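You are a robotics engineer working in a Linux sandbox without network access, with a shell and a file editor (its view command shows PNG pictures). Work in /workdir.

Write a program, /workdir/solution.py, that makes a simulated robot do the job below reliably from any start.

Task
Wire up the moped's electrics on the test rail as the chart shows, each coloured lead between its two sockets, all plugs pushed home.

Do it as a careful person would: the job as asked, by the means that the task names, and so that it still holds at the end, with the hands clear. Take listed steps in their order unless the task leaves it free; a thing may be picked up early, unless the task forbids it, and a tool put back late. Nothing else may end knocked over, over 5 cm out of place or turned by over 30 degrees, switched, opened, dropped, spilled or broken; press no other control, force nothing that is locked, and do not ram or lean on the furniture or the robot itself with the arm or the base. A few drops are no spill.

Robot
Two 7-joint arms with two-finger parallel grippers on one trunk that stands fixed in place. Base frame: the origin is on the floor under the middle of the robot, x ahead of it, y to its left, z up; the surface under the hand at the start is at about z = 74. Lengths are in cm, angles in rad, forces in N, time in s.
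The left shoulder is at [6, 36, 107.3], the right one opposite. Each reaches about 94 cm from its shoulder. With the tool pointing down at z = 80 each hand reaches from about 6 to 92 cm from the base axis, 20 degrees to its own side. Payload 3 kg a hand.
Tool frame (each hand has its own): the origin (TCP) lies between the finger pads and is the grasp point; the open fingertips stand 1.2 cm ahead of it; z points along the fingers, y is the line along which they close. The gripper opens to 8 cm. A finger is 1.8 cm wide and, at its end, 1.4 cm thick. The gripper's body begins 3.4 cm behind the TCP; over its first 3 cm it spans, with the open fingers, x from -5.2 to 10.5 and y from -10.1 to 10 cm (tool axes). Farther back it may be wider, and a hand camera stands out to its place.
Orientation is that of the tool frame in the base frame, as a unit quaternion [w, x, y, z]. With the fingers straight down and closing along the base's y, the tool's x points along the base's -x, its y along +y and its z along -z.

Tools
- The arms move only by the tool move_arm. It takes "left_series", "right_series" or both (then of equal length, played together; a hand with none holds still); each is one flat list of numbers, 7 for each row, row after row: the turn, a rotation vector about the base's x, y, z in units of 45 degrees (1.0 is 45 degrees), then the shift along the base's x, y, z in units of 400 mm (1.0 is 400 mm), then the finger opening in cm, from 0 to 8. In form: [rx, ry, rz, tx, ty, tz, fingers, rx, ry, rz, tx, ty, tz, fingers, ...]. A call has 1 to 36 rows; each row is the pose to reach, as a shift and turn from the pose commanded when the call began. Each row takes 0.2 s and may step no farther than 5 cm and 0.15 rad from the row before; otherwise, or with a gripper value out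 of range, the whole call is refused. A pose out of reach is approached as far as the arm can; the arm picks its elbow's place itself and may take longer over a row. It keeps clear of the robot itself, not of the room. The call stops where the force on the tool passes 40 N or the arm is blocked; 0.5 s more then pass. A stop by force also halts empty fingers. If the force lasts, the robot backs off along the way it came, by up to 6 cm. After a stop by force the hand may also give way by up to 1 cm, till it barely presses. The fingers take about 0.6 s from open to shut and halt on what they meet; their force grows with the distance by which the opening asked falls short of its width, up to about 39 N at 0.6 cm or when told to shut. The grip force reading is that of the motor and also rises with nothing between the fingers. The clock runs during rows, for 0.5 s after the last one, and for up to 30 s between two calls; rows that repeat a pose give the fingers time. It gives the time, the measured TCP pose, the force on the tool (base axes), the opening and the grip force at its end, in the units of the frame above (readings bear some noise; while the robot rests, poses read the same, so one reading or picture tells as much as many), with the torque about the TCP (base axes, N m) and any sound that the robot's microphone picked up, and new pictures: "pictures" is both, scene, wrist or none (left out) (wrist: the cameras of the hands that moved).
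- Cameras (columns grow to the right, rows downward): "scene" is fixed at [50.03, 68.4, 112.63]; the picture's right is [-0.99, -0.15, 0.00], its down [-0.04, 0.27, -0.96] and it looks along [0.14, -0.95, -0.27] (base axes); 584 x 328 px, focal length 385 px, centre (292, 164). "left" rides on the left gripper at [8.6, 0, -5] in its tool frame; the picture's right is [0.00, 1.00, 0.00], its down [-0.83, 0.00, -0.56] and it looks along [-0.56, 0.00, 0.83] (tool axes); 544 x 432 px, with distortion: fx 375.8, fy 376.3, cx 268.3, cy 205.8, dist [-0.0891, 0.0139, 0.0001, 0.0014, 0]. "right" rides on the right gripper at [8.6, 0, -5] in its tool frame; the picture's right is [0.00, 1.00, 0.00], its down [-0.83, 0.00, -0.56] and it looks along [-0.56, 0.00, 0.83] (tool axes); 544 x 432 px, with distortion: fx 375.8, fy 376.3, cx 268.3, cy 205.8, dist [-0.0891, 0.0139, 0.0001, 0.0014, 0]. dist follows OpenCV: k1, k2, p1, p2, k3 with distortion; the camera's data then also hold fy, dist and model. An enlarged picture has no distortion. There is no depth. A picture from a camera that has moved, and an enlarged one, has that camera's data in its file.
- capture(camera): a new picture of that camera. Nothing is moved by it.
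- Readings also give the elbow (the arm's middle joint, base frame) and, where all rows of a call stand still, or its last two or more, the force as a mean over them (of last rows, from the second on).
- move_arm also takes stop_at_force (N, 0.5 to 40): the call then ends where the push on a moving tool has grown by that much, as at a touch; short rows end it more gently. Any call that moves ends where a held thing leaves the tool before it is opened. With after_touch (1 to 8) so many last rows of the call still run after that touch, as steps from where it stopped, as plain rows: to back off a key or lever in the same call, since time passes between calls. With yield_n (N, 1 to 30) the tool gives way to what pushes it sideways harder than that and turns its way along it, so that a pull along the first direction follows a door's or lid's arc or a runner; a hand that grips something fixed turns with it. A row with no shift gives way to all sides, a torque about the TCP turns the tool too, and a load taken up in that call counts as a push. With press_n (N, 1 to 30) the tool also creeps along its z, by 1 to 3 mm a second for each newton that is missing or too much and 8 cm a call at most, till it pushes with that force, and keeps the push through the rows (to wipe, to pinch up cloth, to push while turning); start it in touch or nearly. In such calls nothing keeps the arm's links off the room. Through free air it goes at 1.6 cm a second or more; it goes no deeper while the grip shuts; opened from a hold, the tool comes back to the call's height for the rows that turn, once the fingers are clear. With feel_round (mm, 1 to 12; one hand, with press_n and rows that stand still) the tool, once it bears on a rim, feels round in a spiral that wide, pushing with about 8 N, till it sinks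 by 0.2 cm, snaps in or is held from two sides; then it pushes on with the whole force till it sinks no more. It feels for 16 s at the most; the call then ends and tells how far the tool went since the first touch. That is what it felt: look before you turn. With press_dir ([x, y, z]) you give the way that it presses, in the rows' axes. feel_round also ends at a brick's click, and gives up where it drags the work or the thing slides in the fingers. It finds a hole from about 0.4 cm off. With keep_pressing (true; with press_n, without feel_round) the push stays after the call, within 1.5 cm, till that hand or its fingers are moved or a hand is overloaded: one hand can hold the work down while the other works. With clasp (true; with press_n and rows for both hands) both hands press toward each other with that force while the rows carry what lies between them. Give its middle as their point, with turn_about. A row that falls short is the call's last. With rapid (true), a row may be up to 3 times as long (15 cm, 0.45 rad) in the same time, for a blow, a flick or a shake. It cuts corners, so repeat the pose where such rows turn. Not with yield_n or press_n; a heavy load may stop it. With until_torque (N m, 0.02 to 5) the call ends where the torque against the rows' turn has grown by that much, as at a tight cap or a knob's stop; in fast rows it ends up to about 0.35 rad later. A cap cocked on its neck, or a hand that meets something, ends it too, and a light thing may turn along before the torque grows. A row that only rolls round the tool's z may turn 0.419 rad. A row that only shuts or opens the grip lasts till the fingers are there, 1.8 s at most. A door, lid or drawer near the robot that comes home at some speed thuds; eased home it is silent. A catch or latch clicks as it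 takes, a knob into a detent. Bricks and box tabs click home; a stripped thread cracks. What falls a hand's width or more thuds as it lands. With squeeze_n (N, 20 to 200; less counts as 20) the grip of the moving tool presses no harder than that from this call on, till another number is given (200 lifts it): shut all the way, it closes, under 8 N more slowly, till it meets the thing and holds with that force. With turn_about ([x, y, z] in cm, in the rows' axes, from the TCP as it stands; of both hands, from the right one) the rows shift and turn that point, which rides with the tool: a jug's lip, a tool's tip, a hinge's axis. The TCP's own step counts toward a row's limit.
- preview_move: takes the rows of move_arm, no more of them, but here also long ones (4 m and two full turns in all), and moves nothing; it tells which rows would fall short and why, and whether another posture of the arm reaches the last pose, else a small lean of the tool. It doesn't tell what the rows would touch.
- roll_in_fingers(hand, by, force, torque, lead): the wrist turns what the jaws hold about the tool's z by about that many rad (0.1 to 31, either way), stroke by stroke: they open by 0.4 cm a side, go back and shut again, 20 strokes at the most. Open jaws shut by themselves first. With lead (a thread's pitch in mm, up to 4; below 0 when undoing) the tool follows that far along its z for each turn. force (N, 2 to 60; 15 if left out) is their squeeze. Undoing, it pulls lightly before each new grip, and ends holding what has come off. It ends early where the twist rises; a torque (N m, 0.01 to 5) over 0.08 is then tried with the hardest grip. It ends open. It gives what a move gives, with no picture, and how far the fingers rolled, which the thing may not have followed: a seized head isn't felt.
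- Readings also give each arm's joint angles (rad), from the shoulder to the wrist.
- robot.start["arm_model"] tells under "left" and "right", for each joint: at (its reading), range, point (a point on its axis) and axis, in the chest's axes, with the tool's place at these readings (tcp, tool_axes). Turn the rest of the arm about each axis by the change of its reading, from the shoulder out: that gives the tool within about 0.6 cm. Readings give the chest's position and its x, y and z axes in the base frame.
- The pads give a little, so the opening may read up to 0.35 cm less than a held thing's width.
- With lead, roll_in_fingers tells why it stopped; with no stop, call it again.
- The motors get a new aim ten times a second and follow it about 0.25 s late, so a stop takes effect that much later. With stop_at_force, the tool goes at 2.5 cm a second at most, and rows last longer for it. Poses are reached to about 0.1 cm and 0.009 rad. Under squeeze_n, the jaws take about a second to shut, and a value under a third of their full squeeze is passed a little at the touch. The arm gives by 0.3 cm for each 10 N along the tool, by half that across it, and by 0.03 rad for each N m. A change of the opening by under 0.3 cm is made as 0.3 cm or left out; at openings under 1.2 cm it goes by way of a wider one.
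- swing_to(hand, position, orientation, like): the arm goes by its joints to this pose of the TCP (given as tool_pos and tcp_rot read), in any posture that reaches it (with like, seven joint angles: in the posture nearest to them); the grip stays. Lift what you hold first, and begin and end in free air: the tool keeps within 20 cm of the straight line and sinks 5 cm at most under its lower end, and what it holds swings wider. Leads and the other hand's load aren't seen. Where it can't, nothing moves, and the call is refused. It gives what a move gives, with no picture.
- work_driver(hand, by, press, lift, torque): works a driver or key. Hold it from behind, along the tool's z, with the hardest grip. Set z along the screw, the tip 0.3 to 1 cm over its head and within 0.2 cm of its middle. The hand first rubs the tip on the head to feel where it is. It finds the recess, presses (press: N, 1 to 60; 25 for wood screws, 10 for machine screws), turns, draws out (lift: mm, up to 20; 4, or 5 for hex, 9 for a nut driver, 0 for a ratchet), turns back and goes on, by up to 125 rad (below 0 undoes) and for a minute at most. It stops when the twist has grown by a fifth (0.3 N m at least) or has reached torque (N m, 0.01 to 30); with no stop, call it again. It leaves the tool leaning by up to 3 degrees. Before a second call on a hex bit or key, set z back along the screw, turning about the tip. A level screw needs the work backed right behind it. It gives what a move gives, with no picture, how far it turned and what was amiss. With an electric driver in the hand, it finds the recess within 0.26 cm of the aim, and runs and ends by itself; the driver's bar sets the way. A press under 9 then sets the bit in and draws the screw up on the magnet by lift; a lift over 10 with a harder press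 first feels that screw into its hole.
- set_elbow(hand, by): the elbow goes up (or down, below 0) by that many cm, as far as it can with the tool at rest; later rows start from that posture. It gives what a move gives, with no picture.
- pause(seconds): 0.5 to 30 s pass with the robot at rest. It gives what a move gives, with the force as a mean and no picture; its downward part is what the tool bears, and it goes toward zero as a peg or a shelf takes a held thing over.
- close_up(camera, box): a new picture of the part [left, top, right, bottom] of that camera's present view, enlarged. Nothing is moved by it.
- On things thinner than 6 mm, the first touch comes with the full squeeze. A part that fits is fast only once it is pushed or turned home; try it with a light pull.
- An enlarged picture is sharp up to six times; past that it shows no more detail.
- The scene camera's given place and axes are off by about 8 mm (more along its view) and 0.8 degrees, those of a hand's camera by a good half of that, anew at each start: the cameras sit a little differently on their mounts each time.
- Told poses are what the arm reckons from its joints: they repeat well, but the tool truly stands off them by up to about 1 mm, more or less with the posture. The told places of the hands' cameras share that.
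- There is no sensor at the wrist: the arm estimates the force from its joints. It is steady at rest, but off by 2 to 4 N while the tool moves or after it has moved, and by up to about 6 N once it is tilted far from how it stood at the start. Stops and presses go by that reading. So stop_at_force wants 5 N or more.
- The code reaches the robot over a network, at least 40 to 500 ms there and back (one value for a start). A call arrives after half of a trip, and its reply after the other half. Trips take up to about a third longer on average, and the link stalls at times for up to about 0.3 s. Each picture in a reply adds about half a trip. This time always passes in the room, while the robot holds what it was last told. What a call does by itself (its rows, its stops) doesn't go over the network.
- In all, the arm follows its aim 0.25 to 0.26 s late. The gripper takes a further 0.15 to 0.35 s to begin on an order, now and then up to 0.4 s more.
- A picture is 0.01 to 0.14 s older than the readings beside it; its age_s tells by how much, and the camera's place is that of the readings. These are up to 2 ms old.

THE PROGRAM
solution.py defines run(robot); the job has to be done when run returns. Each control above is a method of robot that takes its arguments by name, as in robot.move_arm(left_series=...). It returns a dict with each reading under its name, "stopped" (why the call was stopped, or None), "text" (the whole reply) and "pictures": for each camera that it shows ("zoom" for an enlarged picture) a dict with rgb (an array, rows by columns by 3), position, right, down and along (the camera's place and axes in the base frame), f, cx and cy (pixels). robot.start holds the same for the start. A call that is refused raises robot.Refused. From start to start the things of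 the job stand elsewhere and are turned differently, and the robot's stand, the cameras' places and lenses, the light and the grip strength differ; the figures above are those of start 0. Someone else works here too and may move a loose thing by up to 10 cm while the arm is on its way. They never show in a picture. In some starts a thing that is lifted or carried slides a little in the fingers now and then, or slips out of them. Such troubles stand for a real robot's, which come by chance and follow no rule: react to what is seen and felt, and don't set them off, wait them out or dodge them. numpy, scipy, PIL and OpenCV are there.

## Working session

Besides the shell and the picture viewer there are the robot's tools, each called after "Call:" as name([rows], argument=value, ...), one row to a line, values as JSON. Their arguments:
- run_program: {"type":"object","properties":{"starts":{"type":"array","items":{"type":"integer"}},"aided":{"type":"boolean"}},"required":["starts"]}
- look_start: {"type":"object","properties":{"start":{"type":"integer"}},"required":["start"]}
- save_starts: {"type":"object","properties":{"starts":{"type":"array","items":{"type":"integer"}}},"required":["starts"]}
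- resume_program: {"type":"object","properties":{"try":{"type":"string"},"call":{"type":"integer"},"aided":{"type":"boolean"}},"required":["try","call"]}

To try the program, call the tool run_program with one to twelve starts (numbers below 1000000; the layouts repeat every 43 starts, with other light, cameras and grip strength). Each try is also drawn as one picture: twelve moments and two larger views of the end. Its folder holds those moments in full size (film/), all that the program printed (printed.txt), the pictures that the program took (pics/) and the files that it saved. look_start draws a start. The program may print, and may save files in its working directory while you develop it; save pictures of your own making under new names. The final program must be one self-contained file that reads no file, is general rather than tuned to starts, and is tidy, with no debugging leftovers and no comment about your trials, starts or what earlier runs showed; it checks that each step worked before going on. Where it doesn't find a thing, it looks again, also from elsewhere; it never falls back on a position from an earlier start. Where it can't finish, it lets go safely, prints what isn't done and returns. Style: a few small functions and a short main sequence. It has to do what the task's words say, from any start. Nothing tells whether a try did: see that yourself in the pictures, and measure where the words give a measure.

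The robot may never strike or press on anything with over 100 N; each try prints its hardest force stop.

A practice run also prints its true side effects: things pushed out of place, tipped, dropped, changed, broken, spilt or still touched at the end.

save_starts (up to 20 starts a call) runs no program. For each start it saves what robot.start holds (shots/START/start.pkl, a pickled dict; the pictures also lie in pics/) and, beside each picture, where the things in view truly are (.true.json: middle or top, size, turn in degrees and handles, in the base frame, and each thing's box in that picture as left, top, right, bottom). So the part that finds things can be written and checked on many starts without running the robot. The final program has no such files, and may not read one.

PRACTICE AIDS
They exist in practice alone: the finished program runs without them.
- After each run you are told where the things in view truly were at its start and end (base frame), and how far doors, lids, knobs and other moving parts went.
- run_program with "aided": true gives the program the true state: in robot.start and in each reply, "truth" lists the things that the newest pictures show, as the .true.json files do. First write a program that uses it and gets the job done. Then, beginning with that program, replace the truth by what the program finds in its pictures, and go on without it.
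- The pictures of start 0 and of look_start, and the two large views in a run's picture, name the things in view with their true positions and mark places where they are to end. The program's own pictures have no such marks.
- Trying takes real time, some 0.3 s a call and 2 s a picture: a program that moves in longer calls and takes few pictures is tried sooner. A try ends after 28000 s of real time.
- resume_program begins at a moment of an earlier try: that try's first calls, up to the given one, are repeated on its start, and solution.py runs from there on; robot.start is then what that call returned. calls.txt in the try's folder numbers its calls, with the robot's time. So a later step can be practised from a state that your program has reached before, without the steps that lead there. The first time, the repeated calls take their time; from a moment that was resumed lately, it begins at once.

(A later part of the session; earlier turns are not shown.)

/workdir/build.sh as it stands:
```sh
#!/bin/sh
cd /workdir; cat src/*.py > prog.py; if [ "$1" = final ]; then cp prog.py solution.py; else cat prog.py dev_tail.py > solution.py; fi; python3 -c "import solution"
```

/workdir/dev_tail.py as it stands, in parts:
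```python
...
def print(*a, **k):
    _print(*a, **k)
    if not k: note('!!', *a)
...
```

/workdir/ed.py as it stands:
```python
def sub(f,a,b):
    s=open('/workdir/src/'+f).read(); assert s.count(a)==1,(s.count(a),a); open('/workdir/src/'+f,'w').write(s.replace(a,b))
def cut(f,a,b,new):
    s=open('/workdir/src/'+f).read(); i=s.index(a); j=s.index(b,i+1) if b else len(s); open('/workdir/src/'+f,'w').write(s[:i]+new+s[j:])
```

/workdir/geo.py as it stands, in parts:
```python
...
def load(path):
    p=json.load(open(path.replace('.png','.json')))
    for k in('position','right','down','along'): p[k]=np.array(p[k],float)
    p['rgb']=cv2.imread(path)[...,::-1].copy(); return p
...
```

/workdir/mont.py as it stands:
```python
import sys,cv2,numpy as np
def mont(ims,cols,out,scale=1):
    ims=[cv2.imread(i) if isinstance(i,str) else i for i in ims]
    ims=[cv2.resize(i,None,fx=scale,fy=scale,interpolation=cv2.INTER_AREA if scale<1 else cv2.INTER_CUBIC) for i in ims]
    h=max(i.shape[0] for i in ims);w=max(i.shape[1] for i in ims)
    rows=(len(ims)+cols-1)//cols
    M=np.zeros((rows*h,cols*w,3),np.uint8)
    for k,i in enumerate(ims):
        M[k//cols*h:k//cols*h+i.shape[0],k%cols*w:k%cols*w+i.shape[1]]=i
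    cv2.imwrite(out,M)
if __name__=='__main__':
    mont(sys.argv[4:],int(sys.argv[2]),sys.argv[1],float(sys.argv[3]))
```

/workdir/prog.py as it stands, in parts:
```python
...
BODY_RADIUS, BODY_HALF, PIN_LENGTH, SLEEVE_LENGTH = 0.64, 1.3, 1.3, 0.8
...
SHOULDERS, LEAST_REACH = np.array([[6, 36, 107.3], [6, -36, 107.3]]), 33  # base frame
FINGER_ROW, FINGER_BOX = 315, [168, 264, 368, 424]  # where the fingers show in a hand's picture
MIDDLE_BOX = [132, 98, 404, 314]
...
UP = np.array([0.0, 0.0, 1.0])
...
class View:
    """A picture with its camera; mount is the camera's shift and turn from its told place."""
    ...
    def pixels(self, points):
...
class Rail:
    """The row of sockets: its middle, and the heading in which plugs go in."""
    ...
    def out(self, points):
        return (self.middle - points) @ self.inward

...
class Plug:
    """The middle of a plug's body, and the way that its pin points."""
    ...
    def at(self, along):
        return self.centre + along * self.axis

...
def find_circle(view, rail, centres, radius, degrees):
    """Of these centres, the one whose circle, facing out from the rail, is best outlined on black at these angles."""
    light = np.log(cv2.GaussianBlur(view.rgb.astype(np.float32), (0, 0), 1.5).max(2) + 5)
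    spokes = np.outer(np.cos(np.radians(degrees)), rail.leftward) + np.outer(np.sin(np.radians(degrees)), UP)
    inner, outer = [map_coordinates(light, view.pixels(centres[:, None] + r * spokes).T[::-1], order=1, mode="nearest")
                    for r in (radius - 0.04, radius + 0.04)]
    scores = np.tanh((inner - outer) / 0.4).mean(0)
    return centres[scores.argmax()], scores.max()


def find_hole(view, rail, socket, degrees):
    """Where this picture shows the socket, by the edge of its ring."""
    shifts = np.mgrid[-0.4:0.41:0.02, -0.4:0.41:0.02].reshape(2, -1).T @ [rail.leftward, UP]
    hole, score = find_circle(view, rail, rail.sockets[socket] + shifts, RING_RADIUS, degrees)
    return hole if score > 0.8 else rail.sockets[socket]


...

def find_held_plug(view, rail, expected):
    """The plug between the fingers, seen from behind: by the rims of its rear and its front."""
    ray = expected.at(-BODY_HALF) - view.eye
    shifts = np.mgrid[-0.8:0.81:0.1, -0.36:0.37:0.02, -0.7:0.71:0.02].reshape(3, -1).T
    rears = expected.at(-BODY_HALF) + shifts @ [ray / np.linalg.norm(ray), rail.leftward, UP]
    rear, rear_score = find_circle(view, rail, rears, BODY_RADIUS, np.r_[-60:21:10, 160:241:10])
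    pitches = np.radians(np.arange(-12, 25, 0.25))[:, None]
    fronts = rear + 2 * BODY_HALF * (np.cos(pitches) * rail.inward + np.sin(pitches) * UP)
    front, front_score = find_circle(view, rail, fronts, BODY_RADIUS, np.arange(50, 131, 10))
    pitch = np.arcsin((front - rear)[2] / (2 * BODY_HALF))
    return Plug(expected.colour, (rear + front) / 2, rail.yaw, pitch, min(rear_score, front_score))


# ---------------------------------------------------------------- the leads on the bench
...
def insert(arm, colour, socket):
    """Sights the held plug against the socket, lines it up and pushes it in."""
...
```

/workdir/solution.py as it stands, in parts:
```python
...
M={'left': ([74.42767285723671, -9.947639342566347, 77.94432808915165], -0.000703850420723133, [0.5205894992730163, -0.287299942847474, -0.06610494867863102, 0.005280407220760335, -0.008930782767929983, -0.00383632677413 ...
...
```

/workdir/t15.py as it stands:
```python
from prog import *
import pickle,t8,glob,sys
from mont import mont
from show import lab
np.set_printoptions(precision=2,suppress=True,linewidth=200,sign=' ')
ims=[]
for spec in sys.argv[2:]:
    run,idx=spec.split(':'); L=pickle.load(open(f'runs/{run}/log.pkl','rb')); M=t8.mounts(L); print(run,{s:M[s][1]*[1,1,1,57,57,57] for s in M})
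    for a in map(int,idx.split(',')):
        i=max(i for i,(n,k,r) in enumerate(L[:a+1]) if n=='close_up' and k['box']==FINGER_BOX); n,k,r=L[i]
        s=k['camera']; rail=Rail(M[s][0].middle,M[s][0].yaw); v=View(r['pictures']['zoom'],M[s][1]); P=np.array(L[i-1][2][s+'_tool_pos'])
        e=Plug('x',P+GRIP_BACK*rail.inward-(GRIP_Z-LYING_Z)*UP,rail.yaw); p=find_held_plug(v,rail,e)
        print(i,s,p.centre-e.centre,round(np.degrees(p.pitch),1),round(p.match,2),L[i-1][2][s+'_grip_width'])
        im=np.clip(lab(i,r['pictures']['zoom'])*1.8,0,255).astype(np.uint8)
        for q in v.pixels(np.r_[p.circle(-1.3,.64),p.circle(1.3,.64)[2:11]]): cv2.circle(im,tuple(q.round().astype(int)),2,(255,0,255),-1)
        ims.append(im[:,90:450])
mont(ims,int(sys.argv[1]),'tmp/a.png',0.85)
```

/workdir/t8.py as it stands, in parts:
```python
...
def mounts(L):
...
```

```bash
cd /workdir && cat bv.py show.py t8.py; python3 sm.py 015; cat tmp/e4.py
```

```text
"""bv.py cols scale run[:steps]... : plan pictures of the benches of a run"""
import sys,pickle,time
from prog import *
from mont import mont
COL=dict(blue=(255,120,40),green=(0,220,0),red=(0,0,255),yellow=(0,220,255),white=(255,255,255))
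def photo(b):
    im=np.choose(b.source[...,None],[cv2.remap(v.rgb,v.pixels(b.points).astype(np.float32),None,cv2.INTER_LINEAR) for v in b.views])[...,::-1]
    return np.clip(im*(95/np.median(im[...,1])),0,255).astype(np.uint8)
def draw(b,text='',masks=False):
    im=np.ascontiguousarray(photo(b))
    if masks:
        im//=3
        for c in COL: im[b.masks[c]]=COL[c]
    im=np.ascontiguousarray(np.r_[im,np.zeros((10,im.shape[1],3),np.uint8)])
    for k in range(10):
        c=[c for c in WIRING if k in WIRING[c]][0]; cv2.circle(im,(int(b.cells(b.rail.sockets[k])[1]),im.shape[0]-5),4,COL[c],-1 if k in b.filled else 1)
    im=np.ascontiguousarray(im[::-1,::-1]); cv2.putText(im,text,(3,im.shape[0]-6),0,0.7,(255,255,255),2); im[:,-2:]=0
    return im
def benches(run):
    return [(i,Bench([View(*p) for p in P],Rail(mid,yaw),f)) for i,P,m,mid,yaw,f in pickle.load(open(f'runs/{run}/bench.pkl','rb'))]
if __name__=='__main__':
    ims=[]
    for spec in sys.argv[3:]:
        run,*r=spec.split(':'); B=pickle.load(open(f'runs/{run}/bench.pkl','rb'))
        for n,(i,P,m,mid,yaw,f) in list(enumerate(B))[slice(*[int(x) for x in r[:2]]) if r else slice(None)]:
            ims.append(draw(Bench([View(*p) for p in P],Rail(mid,yaw),f),f'{run[9:]}/{n}',len(r)>2))
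    mont(ims,int(sys.argv[1]),'tmp/a.png',float(sys.argv[2])); print(len(ims))
import pickle,sys,cv2
from mont import mont
def pics(run):
    L=pickle.load(open(f'runs/{run}/log.pkl','rb'))
    return [(i,n,k,list(r['pictures'].values())[0]) for i,(n,k,r) in enumerate(L) if n in('capture','close_up')]
def lab(i,p):
    im=p['rgb'][...,::-1].copy(); cv2.putText(im,str(i),(5,25),0,0.9,(255,255,255),2); return im
if __name__=='__main__':
    ims=[]
    for spec in sys.argv[3:]:
        run,a,b=spec.split(':'); ims+=[lab(i,p) for i,n,k,p in pics(run) if int(a)<=i<=int(b)]
    mont(ims,int(sys.argv[1]),'tmp/a.png',float(sys.argv[2])); print(len(ims))
exec(''.join(open(f'src/{f}').read() for f in ['00_head.py','10_view.py','20_arm.py','30_rail.py','35_survey.py','40_plugs.py']))
import pickle,sys
from show import mont,lab
from scipy.ndimage import map_coordinates
np.set_printoptions(precision=2,suppress=True,linewidth=200)
def mounts(L):
    caps=[(k['camera'],r['pictures'][k['camera']]) for n,k,r in L if n=='capture']
    left=[p for c,p in caps if c=='left']; right=[p for c,p in caps if c=='right']
    pts=np.zeros((0,3)); v=View(left[0]); rail=rail_through(v.on_plane(find_rings(v),SOCKET_Z))
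    if rail is None:
        for n,k,r in L[:8]:
            for p in r.get('pictures',{}).values():
                if n in('capture','close_up'):
                    v=View(p); pts=np.r_[pts,v.on_plane(find_rings(v),SOCKET_Z)]
        rail=rail_through(pts)
    return {'left':calibrate([View(p) for p in left[1:6]],rail),'right':calibrate([View(p) for p in right[:5]],rail)}
def edge_score(light, view, centres, plug, angles):
    spokes=np.cos(angles)[:,None]*plug.side+np.sin(angles)[:,None]*np.cross(plug.axis,plug.side)
    inner,outer=[map_coordinates(light,np.moveaxis(view.pixels(centres[:,None]+r*spokes)[...,::-1],-1,0),order=1,mode='nearest') for r in (BODY_RADIUS-0.04,BODY_RADIUS+0.04)]
    return np.tanh((inner-outer)/0.4).mean(1)
def held(view,nom):
    light=np.log(cv2.GaussianBlur(view.rgb.astype(np.float32),(0,0),1.5).max(2)+5)
    sh=np.mgrid[-0.8:0.81:0.1,-0.3:0.31:0.02,-0.8:0.81:0.02].reshape(3,-1).T
    ray=nom.at(-BODY_HALF)-view.eye; ray/=np.linalg.norm(ray)
    rears=nom.at(-BODY_HALF)+sh@np.array([ray,nom.side,UP])
    s=edge_score(light,view,rears,nom,np.radians(np.r_[-60:21:10,160:241:10])); rear=rears[s.argmax()]
    pit=np.radians(np.arange(-12,30,0.25))
    fronts=rear+2*BODY_HALF*(np.outer(np.cos(pit),nom.axis)+np.outer(np.sin(pit),UP))
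    t=edge_score(light,view,fronts,nom,np.radians(np.arange(50,131,10)))
    return Plug(nom.colour,(rear+fronts[t.argmax()])/2,nom.yaw,pit[t.argmax()],min(s.max(),t.max())),s.max(),t.max()
if __name__=='__main__':
  ims=[]
  for run in ['010_start0','010_start11','010_start4']:
    L=pickle.load(open(f'runs/{run}/log.pkl','rb')); M=mounts(L)
    P=[(i,k,r) for i,(n,k,r) in enumerate(L) if n=='close_up' and k['box']==[178,270,358,414]][::2]
    for i,k,r in P:
        side=k['camera']; rail,m=M[side]; v=View(r['pictures']['zoom'],m); tcp=np.array(L[i-1][2][side+'_tool_pos'])
        nom=Plug('x',tcp+GRIP_BACK*rail.inward-UP*(GRIP_Z+0.03-LYING_Z),rail.yaw)
        p,s,t=held(v,nom)
        T=[np.array(q['centre']) for q in r.get('truth',[]) if 'plug' in q['name']]
        T=min(T,key=lambda c:np.linalg.norm(c-nom.centre)) if T else np.zeros(3)
        print(run,i,side,'shift',p.centre-nom.centre,'pitch %.1f'%np.degrees(p.pitch),'tip',p.at(2.6)-nom.at(2.6),'score %.2f %.2f'%(s,t),'truth',T-nom.at(0.25))
        im=lab(i,r['pictures']['zoom']); im=np.clip(im*1.8,0,255).astype(np.uint8)
        for q in v.pixels(np.r_[p.circle(-1.3,.65),p.circle(1.3,.65)[2:11]]): cv2.circle(im,tuple(q.round().astype(int)),2,(255,0,255),-1)
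        ims.append(im[80:400,100:400])
  mont(ims,7,'tmp/a.png',0.8)
015_start1 |0 B 0@-10 unclear tow20 |1 B 0@28 held(p-0.5 m0.87 x0.29 z-0.25) NOSNAP gap0=0.70 held(p2.8 m0.71 x0.29 z-0.37) NOSNAP gap0=0.54 held(p2.8 m0.93 x0.29 z-0.19) |2 B 1@-100 |3 Y! tow20 |4 W 6@10 |5 W 8@-37 |6 R 9@-7 unclear tow5 |7 R 9@-36 unclear tow20 |8 G 5@22 |9 G 3@34 |10 Y 2@-5 |11 Y 4@-117 |12 R tow6 |13 R 9@-19 |14 R 7@76 held(p3.5 m0.90 x-0.1 z0.03) NOSNAP gap7=0.48 gap7=0.10 gap7=0.10 <505 All ten plugs are home.> [505 848s] end cpu 42
015_start10 |0 B 1@-7 NOSNAP gap1=0.44 NOSNAP held(p-10.3 m0.67 x-0.02 z-0.37) <77 the blue plug sits badly in the fingers> |1 B 0@-15 |2 B 1@-99 |3 Y! tow20 |4 W 6@17 |5 W 8@-36 unclear tow5 |6 W 8@-70 |7 G! tow23 |8 R 9@-8 |9 R 7@90 |10 G! tow20 |11 G 5@-34 |12 G 3@104 held(p1.0 m0.92 x0.48 z-0.18) |13 Y 2@-19 NOSNAP gap2=0.56 |14 Y 4@-109 <501 All ten plugs are home.> [501 847s] end cpu 41
015_start12 |0 Y! tow20 |1 G 5@-23 |2 G 3@42 |3 B 1@-0 |4 B 0@13 |5 Y 2@-35 |6 Y 4@-124 |7 R! tow20 |8 W 6@31 |9 W 8@-48 |10 R 9@9 |11 R 7@111 <388 All ten plugs are home.> [388 680s] end cpu 31
015_start3 |0 R! tow18 |1 W 6@-27 |2 W 8@-59 |3 G! tow20 |4 G 3@44 NOSNAP gap3=0.40 |5 G 5@-101 |6 B 0@28 |7 B 1@-30 |8 Y 2@-71 unclear <268 no free place to take the yellow lead by> |9 Y 2@-71 m0.74 unclear <277 no free place to take the yellow lead by> |10 Y <286 no free place to take the yellow lead by> |11 Y 2@-71 unclear <295 no free place to take the yellow lead by> |12 Y 2@-71 m0.74 unclear <304 no free place to take the yellow lead by> |13 R 9@-54 unclear tow19 |14 R 9@54 unclear tow15 |15 R tow20 |16 R 9@-11 unclear tow12 <384 the red lead is not where it was> |17 R 9@-11 unclear tow12 <399 the red lead is not where it was> |18 Y tow12 |19 Y 2@68 m0.71 unclear tow10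 |20 Y 2@151 m0.65 unclear tow13 |21 Y tow18 |22 Y 4@-33 unclear tow5 |23 R <516 no free place to take the red lead by> |24 R 9@102 unclear <524 no free place to take the red lead by> |25 R 9@102 m0.74 unclear <532 no free place to take the red lead by> |26 R <540 no free place to take the red lead by> |27 R 9@102 unclear <548 no free place to take the red lead by> |28 Y 2@15 m0.68 unclear tow9 <561 the yellow lead is not where it was> |29 Y tow13 <576 the yellow lead is not where it was> |30 Y 2@20 m0.54 unclear <586 no free place to take the yellow lead by> |31 Y 2@15 m0.67 unclear tow9 <599 the yellow lead is not where it was> |32 Y tow11 <615 the yellow lead is not where it was> |33 R 9@103 m0.71 unclear <625 no free place to take the red lead by> |34 R <633 no free place to take the red lead by> |35 R 9@102 m0.72 unclear <641 no free place to take the red lead by> |36 R 9@102 m0.73 unclear <649 no free place to take the red lead by> |37 R <657 no free place to take the red lead by> |38 Y 2@15 m0.64 <670 the yellow plug is not where it was> |39 Y 4@-9 m0.52 <685 the yellow plug is not where it was> |40 Y tow11 <700 the yellow lead is not where it was> |41 Y 2@8 m0.56 unclear tow10 <716 the yellow lead is not where it was> |42 Y 2@19 m0.58 unclear tow12 <731 the yellow lead is not where it was> |43 R 9@102 m0.70 unclear <741 no free place to take the red lead by> |44 <766 Not done: no plug was seen home in POWER, FEED, REAR, TAIL> [766 1450s] end cpu 128
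015_start6 |0 Y! tow20 |1 W 6@15 |2 W 8@-61 STOP:the force on the tool passed its limit at 40 N (the  |3 R 9@-22 |4 R 7@53 |5 G 5@-19 m0.65 unclear tow8 |6 G 3@11 |7 G 5@-115 |8 B 1@-15 |9 B 0@8 |10 Y 2@-64 m0.60 unclear tow7 |11 Y 2@-70 |12 Y 4@-140 <405 All ten plugs are home.> [405 674s] end cpu 34
015_start7 |0 B 0@4 |1 B 1@-34 unclear tow5 |2 B 1@-73 NOSNAP NOSNAP gap1=0.64 held(p2.5 m0.94 x0.76 z-0.1) NOSNAP held(p2.0 m0.87 x0.76 z-0.15) NOSNAP <140 the blue plug did not go into SPARK> |3 B tow5 |4 B 1@-55 unclear tow9 |5 B 1@116 held(p-2.0 m0.73 x-0.19 z0.05) |6 Y! tow20 |7 W 6@17 |8 W 8@-43 |9 R 9@-6 |10 R 7@60 |11 G 5@-4 |12 G 3@37 |13 Y 2@25 <437 the left hand did not get to its place (it fell short)> |14 Y 2@20 <462 the left hand did not get to its place (it fell short)> |15 Y tow20 |16 Y 4@-79 NOSNAP gap4=0.38 |17 Y 2@84 NOSNAP gap2=0.20 NOSNAP gap2=0.18 <608 All ten plugs are home.> [608 1031s] end cpu 49
015_start8 |0 B 0@-30 held(p-2.3 m0.51 x0.4 z-0.23) <54 the blue plug sits badly in the fingers> |1 B 0@7 unclear tow5 |2 B tow20 |3 B 0@51 <124 the left hand did not get to its place (it fell short)> |4 B 0@3 held(p-3.5 m0.59 x0.1 z-0.23) <156 the blue plug sits badly in the fingers> <163 the left hand did not get to its place (it fell short)> |5 R! tow20 |6 G 5@13 held(p2.3 m0.86 x0.6 z-0.36) |7 G 3@58 held(p-1.7 m0.55 x0.5 z-0.28) <241 the green plug sits badly in the fingers> |8 G 3@57 held(p-0.5 m0.48 x0.8 z-0.3) <268 the green plug sits badly in the fingers> |9 G tow5 |10 G 3@15 held(p-2.3 m0.47 x0.3 z-0.24) <316 the green plug sits badly in the fingers> |11 G 3@54 held(p-1.7 m0.69 x0.5 z-0.32) <343 the green plug sits badly in the fingers> |12 Y! tow21 <358 the fingers came down on something> |13 Y! tow21 |14 W 6@11 |15 W 8@-36 held(p5.3 m0.98 x0.09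 z-0.02) NOSNAP gap8=0.40 |16 R 9@22 unclear tow20 |17 R 9@-52 |18 R 7@113 unclear tow15 |19 R 7@94 unclear tow13 |20 R tow5 |21 R 7@108 unclear tow5 |22 R 7@101 unclear tow9 |23 B! tow6 |24 Y 2@32 unclear tow9 |25 Y tow13 |26 Y 2@-16 held(p-1.5 m0.45 x0.5 z-0.24) <714 the yellow plug sits badly in the fingers> |27 Y 2@-13 held(p-1.7 m0.49 x0.4 z-0.23) <741 the yellow plug sits badly in the fingers> |28 G tow6 |29 G 3@21 held(p-2.3 m0.52 x0.5 z-0.26) <790 the green plug sits badly in the fingers> |30 G 3@48 held(p-3.0 m0.59 x0.5 z-0.27) <817 the green plug sits badly in the fingers> |31 G tow9 |32 G 3@-68 unclear tow7 <853 the green lead is not where it was> |33 R tow13 |34 R 7@146 |35 B tow13 |36 B 1@118 m0.74 unclear tow20 |37 B 0@60 m0.65 unclear tow6 |38 B tow9 |39 B 1@-33 held(p-1.0 m0.54 x0.8 z-0.33) <1019 the blue plug sits badly in the fingers> |40 Y tow18 <1030 the left hand did not get to its place (it fell short)> |41 Y 4@-39 noreach <1041 the left hand did not get to its place (it fell short)> |42 Y 4@-39 noreach <1052 the left hand did not get to its place (it fell short)> |43 <1062 the left hand did not get to its place (it fell short)> <1063 the left hand did not get to its place (it fell short)> <1063 Not done: no plug was seen home in COIL, SPARK, POWER, HORN, FEED, BEEP, DIP, REAR, HEAD, TAIL> [1063 2029s] end cpu 96
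015_start9 |0 B 0@-9 held(p-1.0 m0.85 x0.19 z-0.37) NOSNAP gap0=0.52 held(p3.3 m0.92 x0.09 z-0.15) |1 B 1@-38 unclear tow5 |2 B 1@-70 |3 R! tow20 |4 G 5@-13 held(p0.7 m0.86 x0.39 z-0.18) |5 G 3@24 held(p3.0 m0.42 x0.29 z-0.07) <200 the green plug sits badly in the fingers> |6 G 3@55 |7 W! tow28 |8 Y 2@16 held(p-0.7 m0.90 x0.19 z-0.37) NOSNAP gap2=0.54 held(p2.8 m0.97 x0.19 z-0.21) |9 Y 4@-52 |10 W 6@-39 held(p-1.7 m0.91 x-0.19 z-0.29) NOSNAP gap6=0.52 NOSNAP gap6=0.72 NOSNAP gap6=0.46 |11 W 8@-35 |12 R 9@19 |13 R 7@117 <517 All ten plugs are home.> [517 826s] end cpu 42
def run(robot):
    arm=setup(robot)[1]; rail=arm.rail; socket=5; n=rail.inward
    turn=hand_turn(rail.yaw,TILT); ref=rail.sockets[socket]-(BODY_HALF+GRIP_BACK)*n+0.81*UP
    def press(d):
        d=np.array(d)/np.linalg.norm(d); arm.read(robot.move_arm(right_series=arm.series([(arm.aim,arm.aim_turn)]*10),press_n=PUSH_FORCE,press_dir=list(d)))
        F,sn=arm.force,arm.snapped; p=arm.position; arm.aim,arm.aim_turn=arm.position,arm.turn; arm.move(arm.aim-0.6*d); return F,sn,p
    for d in [(1,0,0),(1,0,.2),(1,0,.4),(1,-.2,.2),(1,-.4,.4)]:
        arm.move(opening=OPENING); arm.travel(ref+0.5*UP,turn); arm.travel(ref,turn); F0=arm.force; arm.move(opening=0); F1=arm.force; p0=arm.position
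        F,sn,p=press(d); F2=arm.force; arm.move(opening=OPENING); print(d,F0,F1,'press',F,p-p0,'back',F2,'open',arm.force)
    D=(1,-.15,.22)
    for h in (0.81,1.15):
      ref=rail.sockets[socket]-(BODY_HALF+GRIP_BACK)*n+h*UP
      for dy,dz,dp,dw in [(0,0,0,0),(.16,0,0,0),(-.16,0,0,0),(0,-.08,0,0),(0,.16,0,0),(0,0,-3,0),(0,0,0,3),(0,0,3,0),(0,-.05,1.5,0)]:
        arm.move(opening=OPENING); arm.travel(ref+0.5*UP,turn); arm.travel(ref,turn); arm.move(opening=0)
        p0,q0=arm.position.copy(),arm.turn
        tip0=rail.sockets[socket]+PIN_LENGTH*n; tl=q0.inv().apply(tip0-p0)
        tip=lambda: arm.position+arm.turn.apply(tl)-tip0
        arm.travel(arm.aim-2.3*n,step=0.3); out=tip()
        R=Rotation.from_rotvec(np.radians(-dp)*rail.leftward+np.radians(dw)*UP)*q0
        home=tip0+[0,dy,dz]-R.apply(tl)
        arm.travel(home-1.8*n,R,step=1); t0=tip()
        arm.move(home,step=0.3,stop_at_force=12); t1=tip()
        F,sn,_=press(D); t2=tip()
        print(h,(dy,dz,dp,dw),t0[1:],t1,t2,F,'snap' if sn else 'NOSNAP',arm.width,end=' ')
        for k in range(3):
            if sn: break
            arm.move(arm.aim-0.5*n); arm.travel(p0-0.9*n+0.1*k*UP,q0); F,sn,_=press(D); print('again',tip(),sn,end=' ')
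        print()
        if not sn: return
```

View /workdir/tmp/a.png

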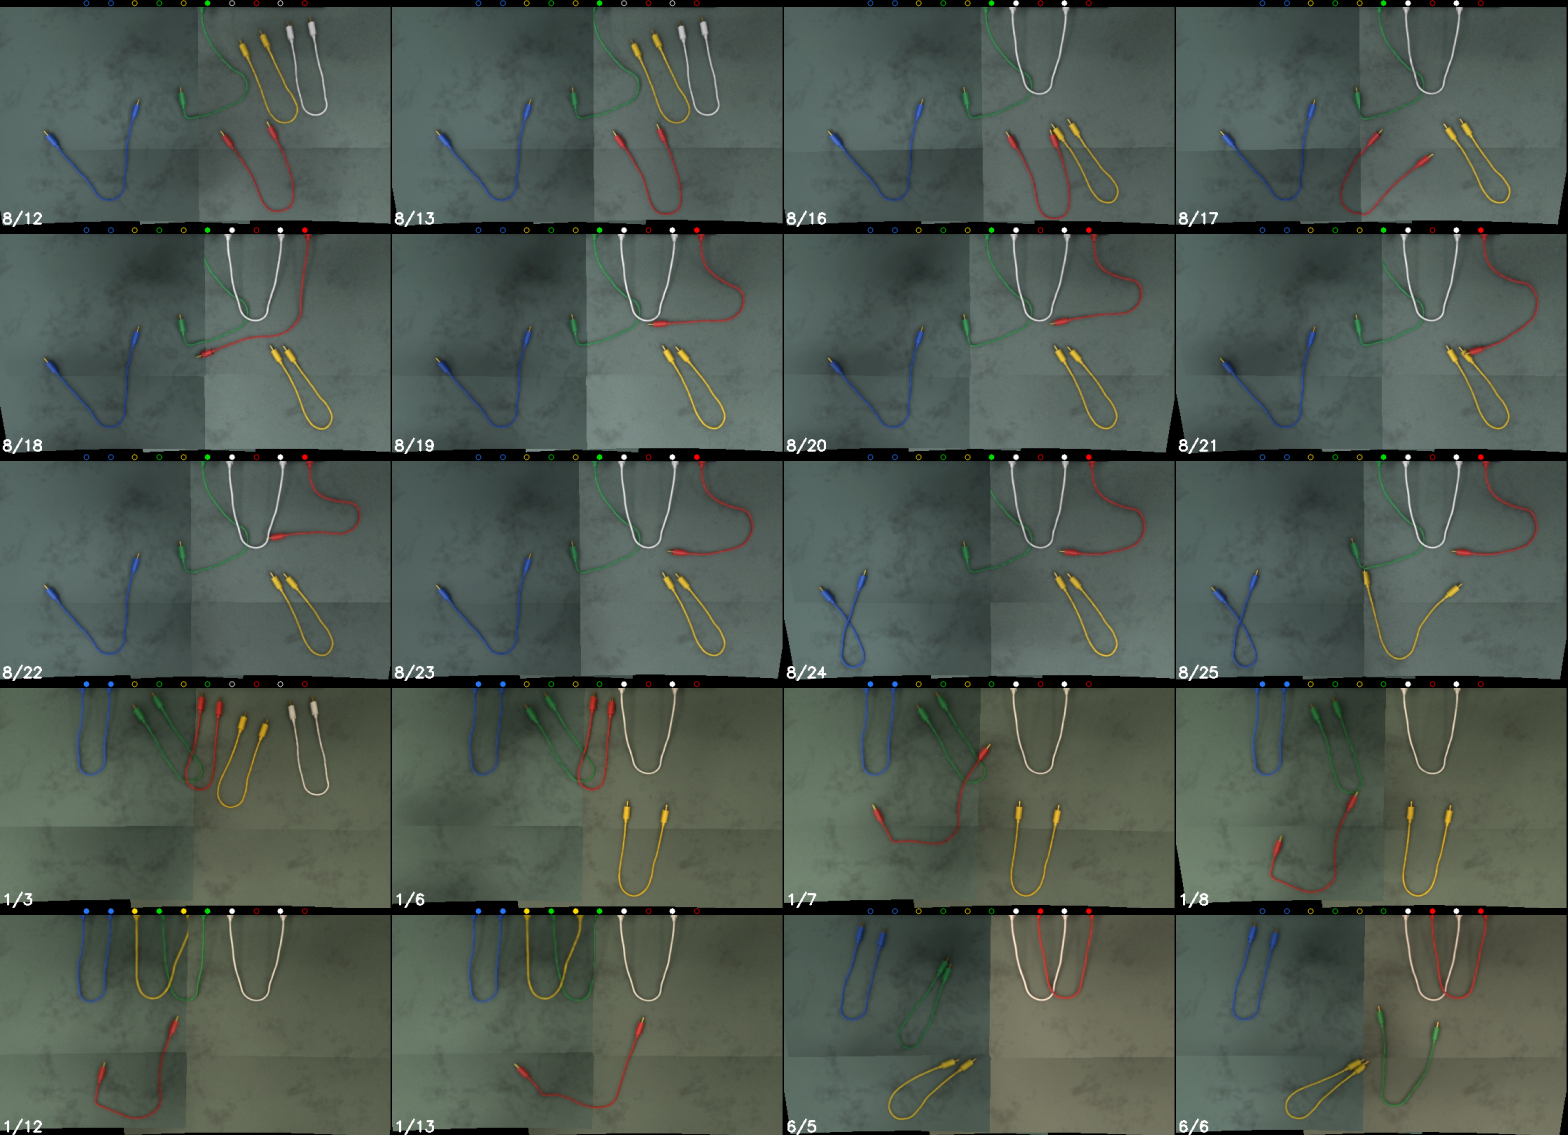

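```bash
cd /workdir && rm -rf old/src_v3 && cp -r src old/src_v3 && cat t14.py && python3 t14.py 015 2>&1 | tail -30; python3 - <<'E'
import pickle,numpy as np,t8,glob
from prog import *
np.set_printoptions(precision=2,suppress=True,linewidth=200,sign=' ')
for d in sorted(glob.glob('runs/01[25]*')):
    L=pickle.load(open(d+'/log.pkl','rb')); M=t8.mounts(L); o=d[5:]
    for s in ('left','right'):
        p=L[0][2]['pictures'][s]; P=np.array(L[0][2][s+'_tool_pos'])
        o+=f"  {s} told {View(p).pixels(P).round()} cal {View(p,M[s][1]).pixels(P).round()} {p['rgb'].shape[:2]}"
    print(o)
E
```

```text
from prog import *
import pickle,t8,glob,sys
np.set_printoptions(precision=2,suppress=True,linewidth=200,sign=' ')
rows=[]
for d in sorted(sum([glob.glob(f'runs/{p}*') for p in sys.argv[1:]],[])):
    L=pickle.load(open(d+'/log.pkl','rb')); M=t8.mounts(L)
    for i,(n,k,r) in enumerate(L):
        if n=='close_up' and k['box']==FINGER_BOX and i+3<len(L) and 'press_n' in L[i+3][1]:
            s=k['camera']; rail=Rail(M[s][0].middle,M[s][0].yaw); v=View(r['pictures']['zoom'],M[s][1])
            P=[np.array(L[i+j][2][s+'_tool_pos']) for j in(-1,1,2,3)]
            Q=[Rotation.from_quat(np.roll(L[i+j][2][s+'_tcp_rot'],-1)) for j in(-1,1,2,3)]
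            sock=int(np.abs(rail.sockets[:,1]-P[0][1]).argmin())
            e=Plug('x',P[0]+GRIP_BACK*rail.inward-(GRIP_Z-LYING_Z)*UP,rail.yaw)
            plug,hole=find_held_plug(v,rail,e),find_hole(v,rail,sock,np.arange(-125,-54,7))
            tipl=Q[0].inv().apply(plug.at(BODY_HALF+PIN_LENGTH)-P[0])
            tips=[p+q.apply(tipl)-hole for p,q in zip(P,Q)]
            rows.append((d[5:],i,s[0],sock,np.degrees(plug.pitch),plug.match,plug.centre-e.centre,hole-rail.sockets[sock],tips[2],tips[3],'snap' in L[i+3][2]['text']))
pickle.dump(rows,open('tmp/ins.pkl','wb'))
for r in rows:
    if not r[-1]: print(r[0],r[1],r[2],r[3],'p%4.1f m%.2f'%r[4:6],'held',r[6],'hole',r[7][1:],'tip',r[8],r[9])
sn=np.array([r[-1] for r in rows]); g=np.array([r[8][0] for r in rows]); hz=np.array([r[6][2] for r in rows]); p=np.array([r[4] for r in rows]); tz=np.array([r[8][2]+r[7][2] for r in rows])
for name,m in [('mouth',g<0.55),('free',g>=0.55),('low grip',hz<-0.22),('good grip',hz>=-0.22),('pitch>1.5',p>1.5),('tz<-.1',tz<-0.1),('tz -.1..-.05',(tz>=-.1)&(tz<-.05)),('tz>-.05',tz>=-.05)]: print(name,m.sum(),'nosnap',(m&~sn).sum(),'mouth',(m&(g<0.55)).sum())
015_start1 69 l 0 p-0.5 m0.87 held [ 0.29 -0.01 -0.25] hole [-0.04 -0.04] tip [ 0.93  0.01 -0.09] [ 1.24 -0.01 -0.08]
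015_start1 85 l 0 p 2.8 m0.71 held [ 0.29 -0.03 -0.37] hole [-0.04 -0.02] tip [ 0.93 -0.01 -0.11] [ 1.56  0.01 -0.08]
015_start1 454 r 7 p 3.5 m0.90 held [-0.1  -0.02  0.03] hole [ 0.04 -0.02] tip [ 0.69 -0.02 -0.04] [ 0.79  0.03 -0.15]
015_start10 48 l 1 p-1.3 m0.89 held [-0.    0.02 -0.05] hole [ 0.02 -0.02] tip [ 0.17  0.01 -0.05] [ 0.92  0.01 -0.11]
015_start10 64 l 1 p 0.0 m0.89 held [-0.19 -0.02 -0.04] hole [ 0.02 -0.06] tip [-0.    0.01 -0.02] [ 0.72 -0.01 -0.1 ]
015_start10 420 l 2 p-1.5 m0.97 held [-0.19  0.06  0.04] hole [ 0.02 -0.04] tip [ 0.04  0.09  0.  ] [ 0.79  0.06 -0.09]
015_start3 148 l 3 p 0.3 m0.91 held [ 0.1   0.02 -0.04] hole [ 0.   -0.02] tip [ 0.87 -0.02  0.01] [ 1.13 -0.02 -0.11]
015_start7 99 l 1 p 0.5 m0.87 held [ 0.1   0.    0.04] hole [ 0.02 -0.04] tip [ 0.84 -0.    0.01] [ 0.84 -0.01  0.01]
015_start7 106 l 1 p 0.5 m0.83 held [ 0.1   0.06 -0.04] hole [ 0.04 -0.04] tip [ 0.74  0.02 -0.07] [ 0.93  0.04 -0.04]
015_start7 122 l 1 p 2.5 m0.94 held [ 0.76  0.03 -0.1 ] hole [ 0.   -0.04] tip [-0.2   0.03 -0.05] [ 0.36  0.05 -0.06]
015_start7 129 l 1 p 2.0 m0.87 held [ 0.76  0.08 -0.15] hole [ 0.04 -0.04] tip [ 0.02  0.03 -0.01] [ 0.46  0.08 -0.01]
015_start7 505 l 4 p-1.3 m0.97 held [-0.1   0.06  0.04] hole [ 0.06  0.04] tip [ 0.75  0.01  0.01] [ 0.92 -0.   -0.12]
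015_start7 550 l 2 p-1.5 m0.93 held [-0.29  0.02  0.07] hole [ 0.06 -0.02] tip [ 0.68 -0.05  0.03] [ 1.07 -0.03 -0.07]
015_start8 435 r 8 p 5.3 m0.98 held [ 0.09 -0.02 -0.02] hole [-0.02 -0.04] tip [ 0.89  0.   -0.01] [ 0.99  0.   -0.02]
015_start9 48 l 0 p-1.0 m0.85 held [ 0.19 -0.06 -0.37] hole [ 0.   -0.06] tip [ 0.82  0.01 -0.06] [ 1.81 -0.02  0.06]
015_start9 273 l 2 p-0.7 m0.90 held [ 0.19 -0.02 -0.37] hole [ 0.02 -0.04] tip [ 0.87  0.02 -0.07] [ 1.89  0.02 -0.03]
015_start9 347 r 6 p-1.7 m0.91 held [-0.19  0.02 -0.29] hole [ 0.   -0.06] tip [ 0.6   0.03 -0.09] [ 1.42  0.03  0.02]
015_start9 363 r 6 p 2.3 m0.97 held [-0.19  0.   -0.12] hole [ 0.02 -0.04] tip [ 0.1  -0.06 -0.02] [ 1.28 -0.01 -0.02]
015_start9 379 r 6 p 2.5 m0.94 held [-0.    0.04 -0.16] hole [ 0.02 -0.06] tip [ 0.78  0.03 -0.06] [ 1.14  0.02 -0.12]
mouth 24 nosnap 6 mouth 24
free 66 nosnap 13 mouth 0
low grip 6 nosnap 5 mouth 0
good grip 84 nosnap 14 mouth 24
pitch>1.5 15 nosnap 7 mouth 4
tz<-.1 18 nosnap 7 mouth 2
tz -.1..-.05 36 nosnap 5 mouth 12
tz>-.05 36 nosnap 7 mouth 10
012_start0  left told [ 272.  378.] cal [ 253.  391.] (432, 544)  right told [ 269.  382.] cal [ 251.  390.] (432, 544)
012_start11  left told [ 272.  380.] cal [ 263.  371.] (432, 544)  right told [ 270.  382.] cal [ 258.  376.] (432, 544)
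012_start2  left told [ 272.  379.] cal [ 248.  383.] (432, 544)  right told [ 268.  382.] cal [ 261.  369.] (432, 544)
012_start20  left told [ 272.  378.] cal [ 267.  369.] (432, 544)  right told [ 269.  381.] cal [ 267.  362.] (432, 544)
015_start1  left told [ 271.  378.] cal [ 282.  377.] (432, 544)  right told [ 268.  383.] cal [ 284.  358.] (432, 544)
015_start10  left told [ 272.  379.] cal [ 268.  364.] (432, 544)  right told [ 268.  382.] cal [ 257.  365.] (432, 544)
015_start12  left told [ 271.  378.] cal [ 242.  382.] (432, 544)  right told [ 270.  381.] cal [ 273.  383.] (432, 544)
015_start3  left told [ 272.  379.] cal [ 276.  371.] (432, 544)  right told [ 269.  382.] cal [ 280.  401.] (432, 544)
015_start6  left told [ 273.  379.] cal [ 268.  382.] (432, 544)  right told [ 267.  383.] cal [ 248.  407.] (432, 544)
015_start7  left told [ 272.  378.] cal [ 273.  356.] (432, 544)  right told [ 269.  382.] cal [ 255.  371.] (432, 544)
015_start8  left told [ 272.  378.] cal [ 265.  445.] (432, 544)  right told [ 269.  381.] cal [ 260.  378.] (432, 544)
015_start9  left told [ 271.  382.] cal [ 277.  369.] (432, 544)  right told [ 269.  382.] cal [ 257.  381.] (432, 544)
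```

```bash
cd /workdir && cp prog.py old/prog_v3.py && python3 - <<'E'
from ed import *
sub('00_head.py','FINGER_ROW, FINGER_BOX = 315, [168, 264, 368, 424]','FINGER_ROW, FINGER_BOX = 315, [150, 240, 390, 432]')
sub('40_plugs.py','''    light = np.log(cv2.GaussianBlur(view.rgb.astype(np.float32), (0, 0), 1.5).max(2) + 5)
''','''    smooth = cv2.GaussianBlur(view.rgb.astype(np.float32), (0, 0), 1.5)
    light = np.log(smooth.max(2) + 2 * np.ptp(smooth, axis=2) + 5)
''')
cut('40_plugs.py','def find_held_plug',None,'''def find_held_plug(view, rail, expected):
    """The plug between the fingers, seen from behind: its place by its rear rim, its pitch by the front one."""
    ray = expected.at(-BODY_HALF) - view.eye
    shifts = np.mgrid[-0.8:0.81:0.1, -0.36:0.37:0.02, -0.7:0.71:0.02].reshape(3, -1).T
    rears = expected.at(-BODY_HALF) + shifts @ [ray / np.linalg.norm(ray), rail.leftward, UP]
    rear, match = find_circle(view, rail, rears, BODY_RADIUS, np.r_[-60:21:10, 160:241:10])
    pitches = np.radians(np.arange(-7, 25, 0.25))[:, None]
    fronts = rear + 2 * BODY_HALF * (np.cos(pitches) * rail.inward + np.sin(pitches) * UP)
    front, score = find_circle(view, rail, fronts, BODY_RADIUS, np.arange(50, 131, 10))
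    front = front if score > 0.6 else rear + 2 * BODY_HALF * rail.inward
    return Plug(expected.colour, (rear + front) / 2, rail.yaw, np.arcsin((front - rear)[2] / (2 * BODY_HALF)), match)

''')
E
./build.sh; cat > t16.py <<'E'
import pickle,t8,glob,sys,numpy as np
import prog as N
sys.path.insert(0,'old'); import prog_v3 as O
np.set_printoptions(precision=2,suppress=True,linewidth=200,sign=' ')
n_=0; R=[]
for d in sorted(sum([glob.glob(f'runs/{p}*') for p in sys.argv[1:]],[])):
    L=pickle.load(open(d+'/log.pkl','rb')); M=t8.mounts(L)
    for i,(n,k,r) in enumerate(L):
        if n=='close_up' and k['box'] in (O.FINGER_BOX,N.FINGER_BOX):
            s=k['camera']; out=[]
            for m in (O,N):
                rail=m.Rail(M[s][0].middle,M[s][0].yaw); v=m.View(r['pictures']['zoom'],M[s][1]); P=np.array(L[i-1][2][s+'_tool_pos'])
                sock=int(np.abs(rail.sockets[:,1]-P[1]).argmin())
                e=m.Plug('x',P+m.GRIP_BACK*rail.inward-(m.GRIP_Z-m.LYING_Z)*m.UP,rail.yaw)
                p=m.find_held_plug(v,rail,e); h=m.find_hole(v,rail,sock,np.arange(-125,-54,7)); out.append((p.centre-e.centre,np.degrees(p.pitch),p.match,h-rail.sockets[sock]))
            a,b=out; n_+=1; R.append((a[2],b[2],*(b[0]-a[0]),b[1]-a[1],*(b[3]-a[3])[1:]))
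            if min(a[2],b[2])<0.72 or np.abs(a[0]-b[0])[1:].max()>0.07 or abs(a[1]-b[1])>1.5 or np.abs(a[3]-b[3]).max()>0.05:
                print(d[5:],i,s[0],*['%s p%4.1f m%.2f %s |'%(x[0],x[1],x[2],x[3][1:]) for x in out])
R=np.array(R); print(n_,np.median(R,0),R.std(0))
E
python3 t16.py 012 015
```

```text
012_start20 147 l [ 0.1  -0.16 -0.1 ] p 1.3 m0.87 [-0.06 -0.04] | [-0.1  -0.16 -0.04] p-0.3 m0.99 [-0.06 -0.04] |
012_start20 255 r [-0.31  0.04 -0.1 ] p 9.7 m0.74 [ 0.1  -0.06] | [-0.4   0.04 -0.1 ] p10.3 m0.98 [ 0.  0.] |
015_start1 85 l [ 0.29 -0.03 -0.37] p 2.8 m0.71 [-0.04 -0.02] | [ 0.19 -0.03 -0.36] p 3.0 m0.94 [-0.04  0.  ] |
015_start10 71 l [-0.02 -0.04 -0.37] p-10.3 m0.67 [ 0.  0.] | [-0.   -0.04 -0.14] p 0.0 m1.00 [ 0.  0.] |
015_start10 388 l [ 0.48  0.03 -0.18] p 1.0 m0.92 [ 0.18 -0.22] | [ 0.19  0.04 -0.11] p-0.5 m0.99 [ 0.16 -0.22] |
015_start8 48 l [ 0.4   0.12 -0.23] p-2.3 m0.51 [ 0.  0.] | [ 0.3   0.12 -0.17] p 0.0 m0.93 [ 0.  0.] |
015_start8 146 l [ 0.1   0.04 -0.23] p-3.5 m0.59 [ 0.  0.] | [ 0.1   0.04 -0.15] p 0.0 m0.99 [ 0.  0.] |
015_start8 206 l [ 0.6   0.09 -0.36] p 2.3 m0.86 [ 0.  0.] | [ 0.5   0.09 -0.45] p-1.7 m0.98 [ 0.  0.] |
015_start8 235 l [ 0.5   0.11 -0.28] p-1.7 m0.55 [ 0.  0.] | [ 0.3   0.08 -0.19] p 0.0 m0.93 [ 0.  0.] |
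015_start8 262 l [ 0.8   0.07 -0.3 ] p-0.5 m0.48 [ 0.  0.] | [ 0.8   0.07 -0.31] p 0.0 m0.86 [ 0.  0.] |
015_start8 310 l [ 0.3   0.08 -0.24] p-2.3 m0.47 [ 0.  0.] | [ 0.3   0.08 -0.19] p 0.0 m0.87 [ 0.  0.] |
015_start8 337 l [ 0.5   0.07 -0.32] p-1.7 m0.69 [ 0.  0.] | [ 0.5   0.07 -0.32] p-0.7 m0.87 [ 0.  0.] |
015_start8 708 l [ 0.5   0.11 -0.24] p-1.5 m0.45 [ 0.  0.] | [ 0.4   0.09 -0.18] p 0.0 m1.00 [ 0.  0.] |
015_start8 735 l [ 0.4   0.07 -0.23] p-1.7 m0.49 [ 0.  0.] | [ 0.4   0.07 -0.19] p 0.0 m1.00 [ 0.  0.] |
015_start8 784 l [ 0.5   0.09 -0.26] p-2.3 m0.52 [ 0.  0.] | [ 0.3   0.08 -0.17] p 0.0 m0.86 [ 0.  0.] |
015_start8 811 l [ 0.5   0.09 -0.27] p-3.0 m0.59 [ 0.  0.] | [ 0.4   0.08 -0.25] p-2.5 m0.84 [ 0.  0.] |
015_start8 1013 l [ 0.8   0.13 -0.33] p-1.0 m0.54 [ 0.  0.] | [ 0.8   0.11 -0.29] p 0.0 m0.96 [ 0.  0.] |
015_start9 194 l [ 0.29 -0.16 -0.07] p 3.0 m0.42 [ 0.04 -0.04] | [ 0.77 -0.03 -0.1 ] p 1.0 m0.73 [ 0.04 -0.02] |
144 [ 0.94  1.   -0.    0.    0.01  0.    0.    0.  ] [ 0.13  0.04  0.11  0.01  0.03  1.16  0.01  0.01]
```

```bash
cd /workdir && sed -i "s/k\['box'\]==FINGER_BOX)/k['box'][3]>420)/" t15.py && python3 t15.py 5 015_start8:48,206,262,708,1013 015_start9:194 015_start10:71,388 012_start20:255,147
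```

```text
015_start8 {'left': array([ 0.09, -0.96,  1.33, -0.52,  0.45, -0.25]), 'right': array([ 0.21, -0.12, -0.13, -0.71,  0.06, -0.03])}
48 left [ 0.3   0.12 -0.17] 0.0 0.93 1.15
206 left [ 0.5   0.09 -0.45] -1.7 0.98 1.13
262 left [ 0.8   0.07 -0.31] 0.0 0.86 1.15
708 left [ 0.4   0.09 -0.18] 0.0 1.0 1.15
1013 left [ 0.8   0.11 -0.29] 0.0 0.96 1.18
015_start9 {'left': array([-0.14, -0.32, -1.32, -0.21, -0.11,  0.1 ]), 'right': array([ 0.26,  0.07,  0.09,  0.01,  0.18,  0.03])}
194 left [ 0.77 -0.03 -0.1 ] 1.0 0.73 1.16
015_start10 {'left': array([ 0.17,  0.24, -0.41,  0.23, -0.42, -0.  ]), 'right': array([ 0.27,  0.16, -0.8 ,  0.37,  0.03, -0.26])}
71 left [-0.   -0.04 -0.14] 0.0 1.0 1.18
388 left [ 0.19  0.04 -0.11] -0.5 0.99 1.18
012_start20 {'left': array([ 0.08,  0.21, -0.15,  0.27,  0.17, -0.28]), 'right': array([ 0.09,  0.32, -0.32, -0.13, -0.22, -0.01])}
255 right [-0.4   0.04 -0.1 ] 10.3 0.98 1.16
147 left [-0.1  -0.16 -0.04] -0.3 0.99 1.16
```

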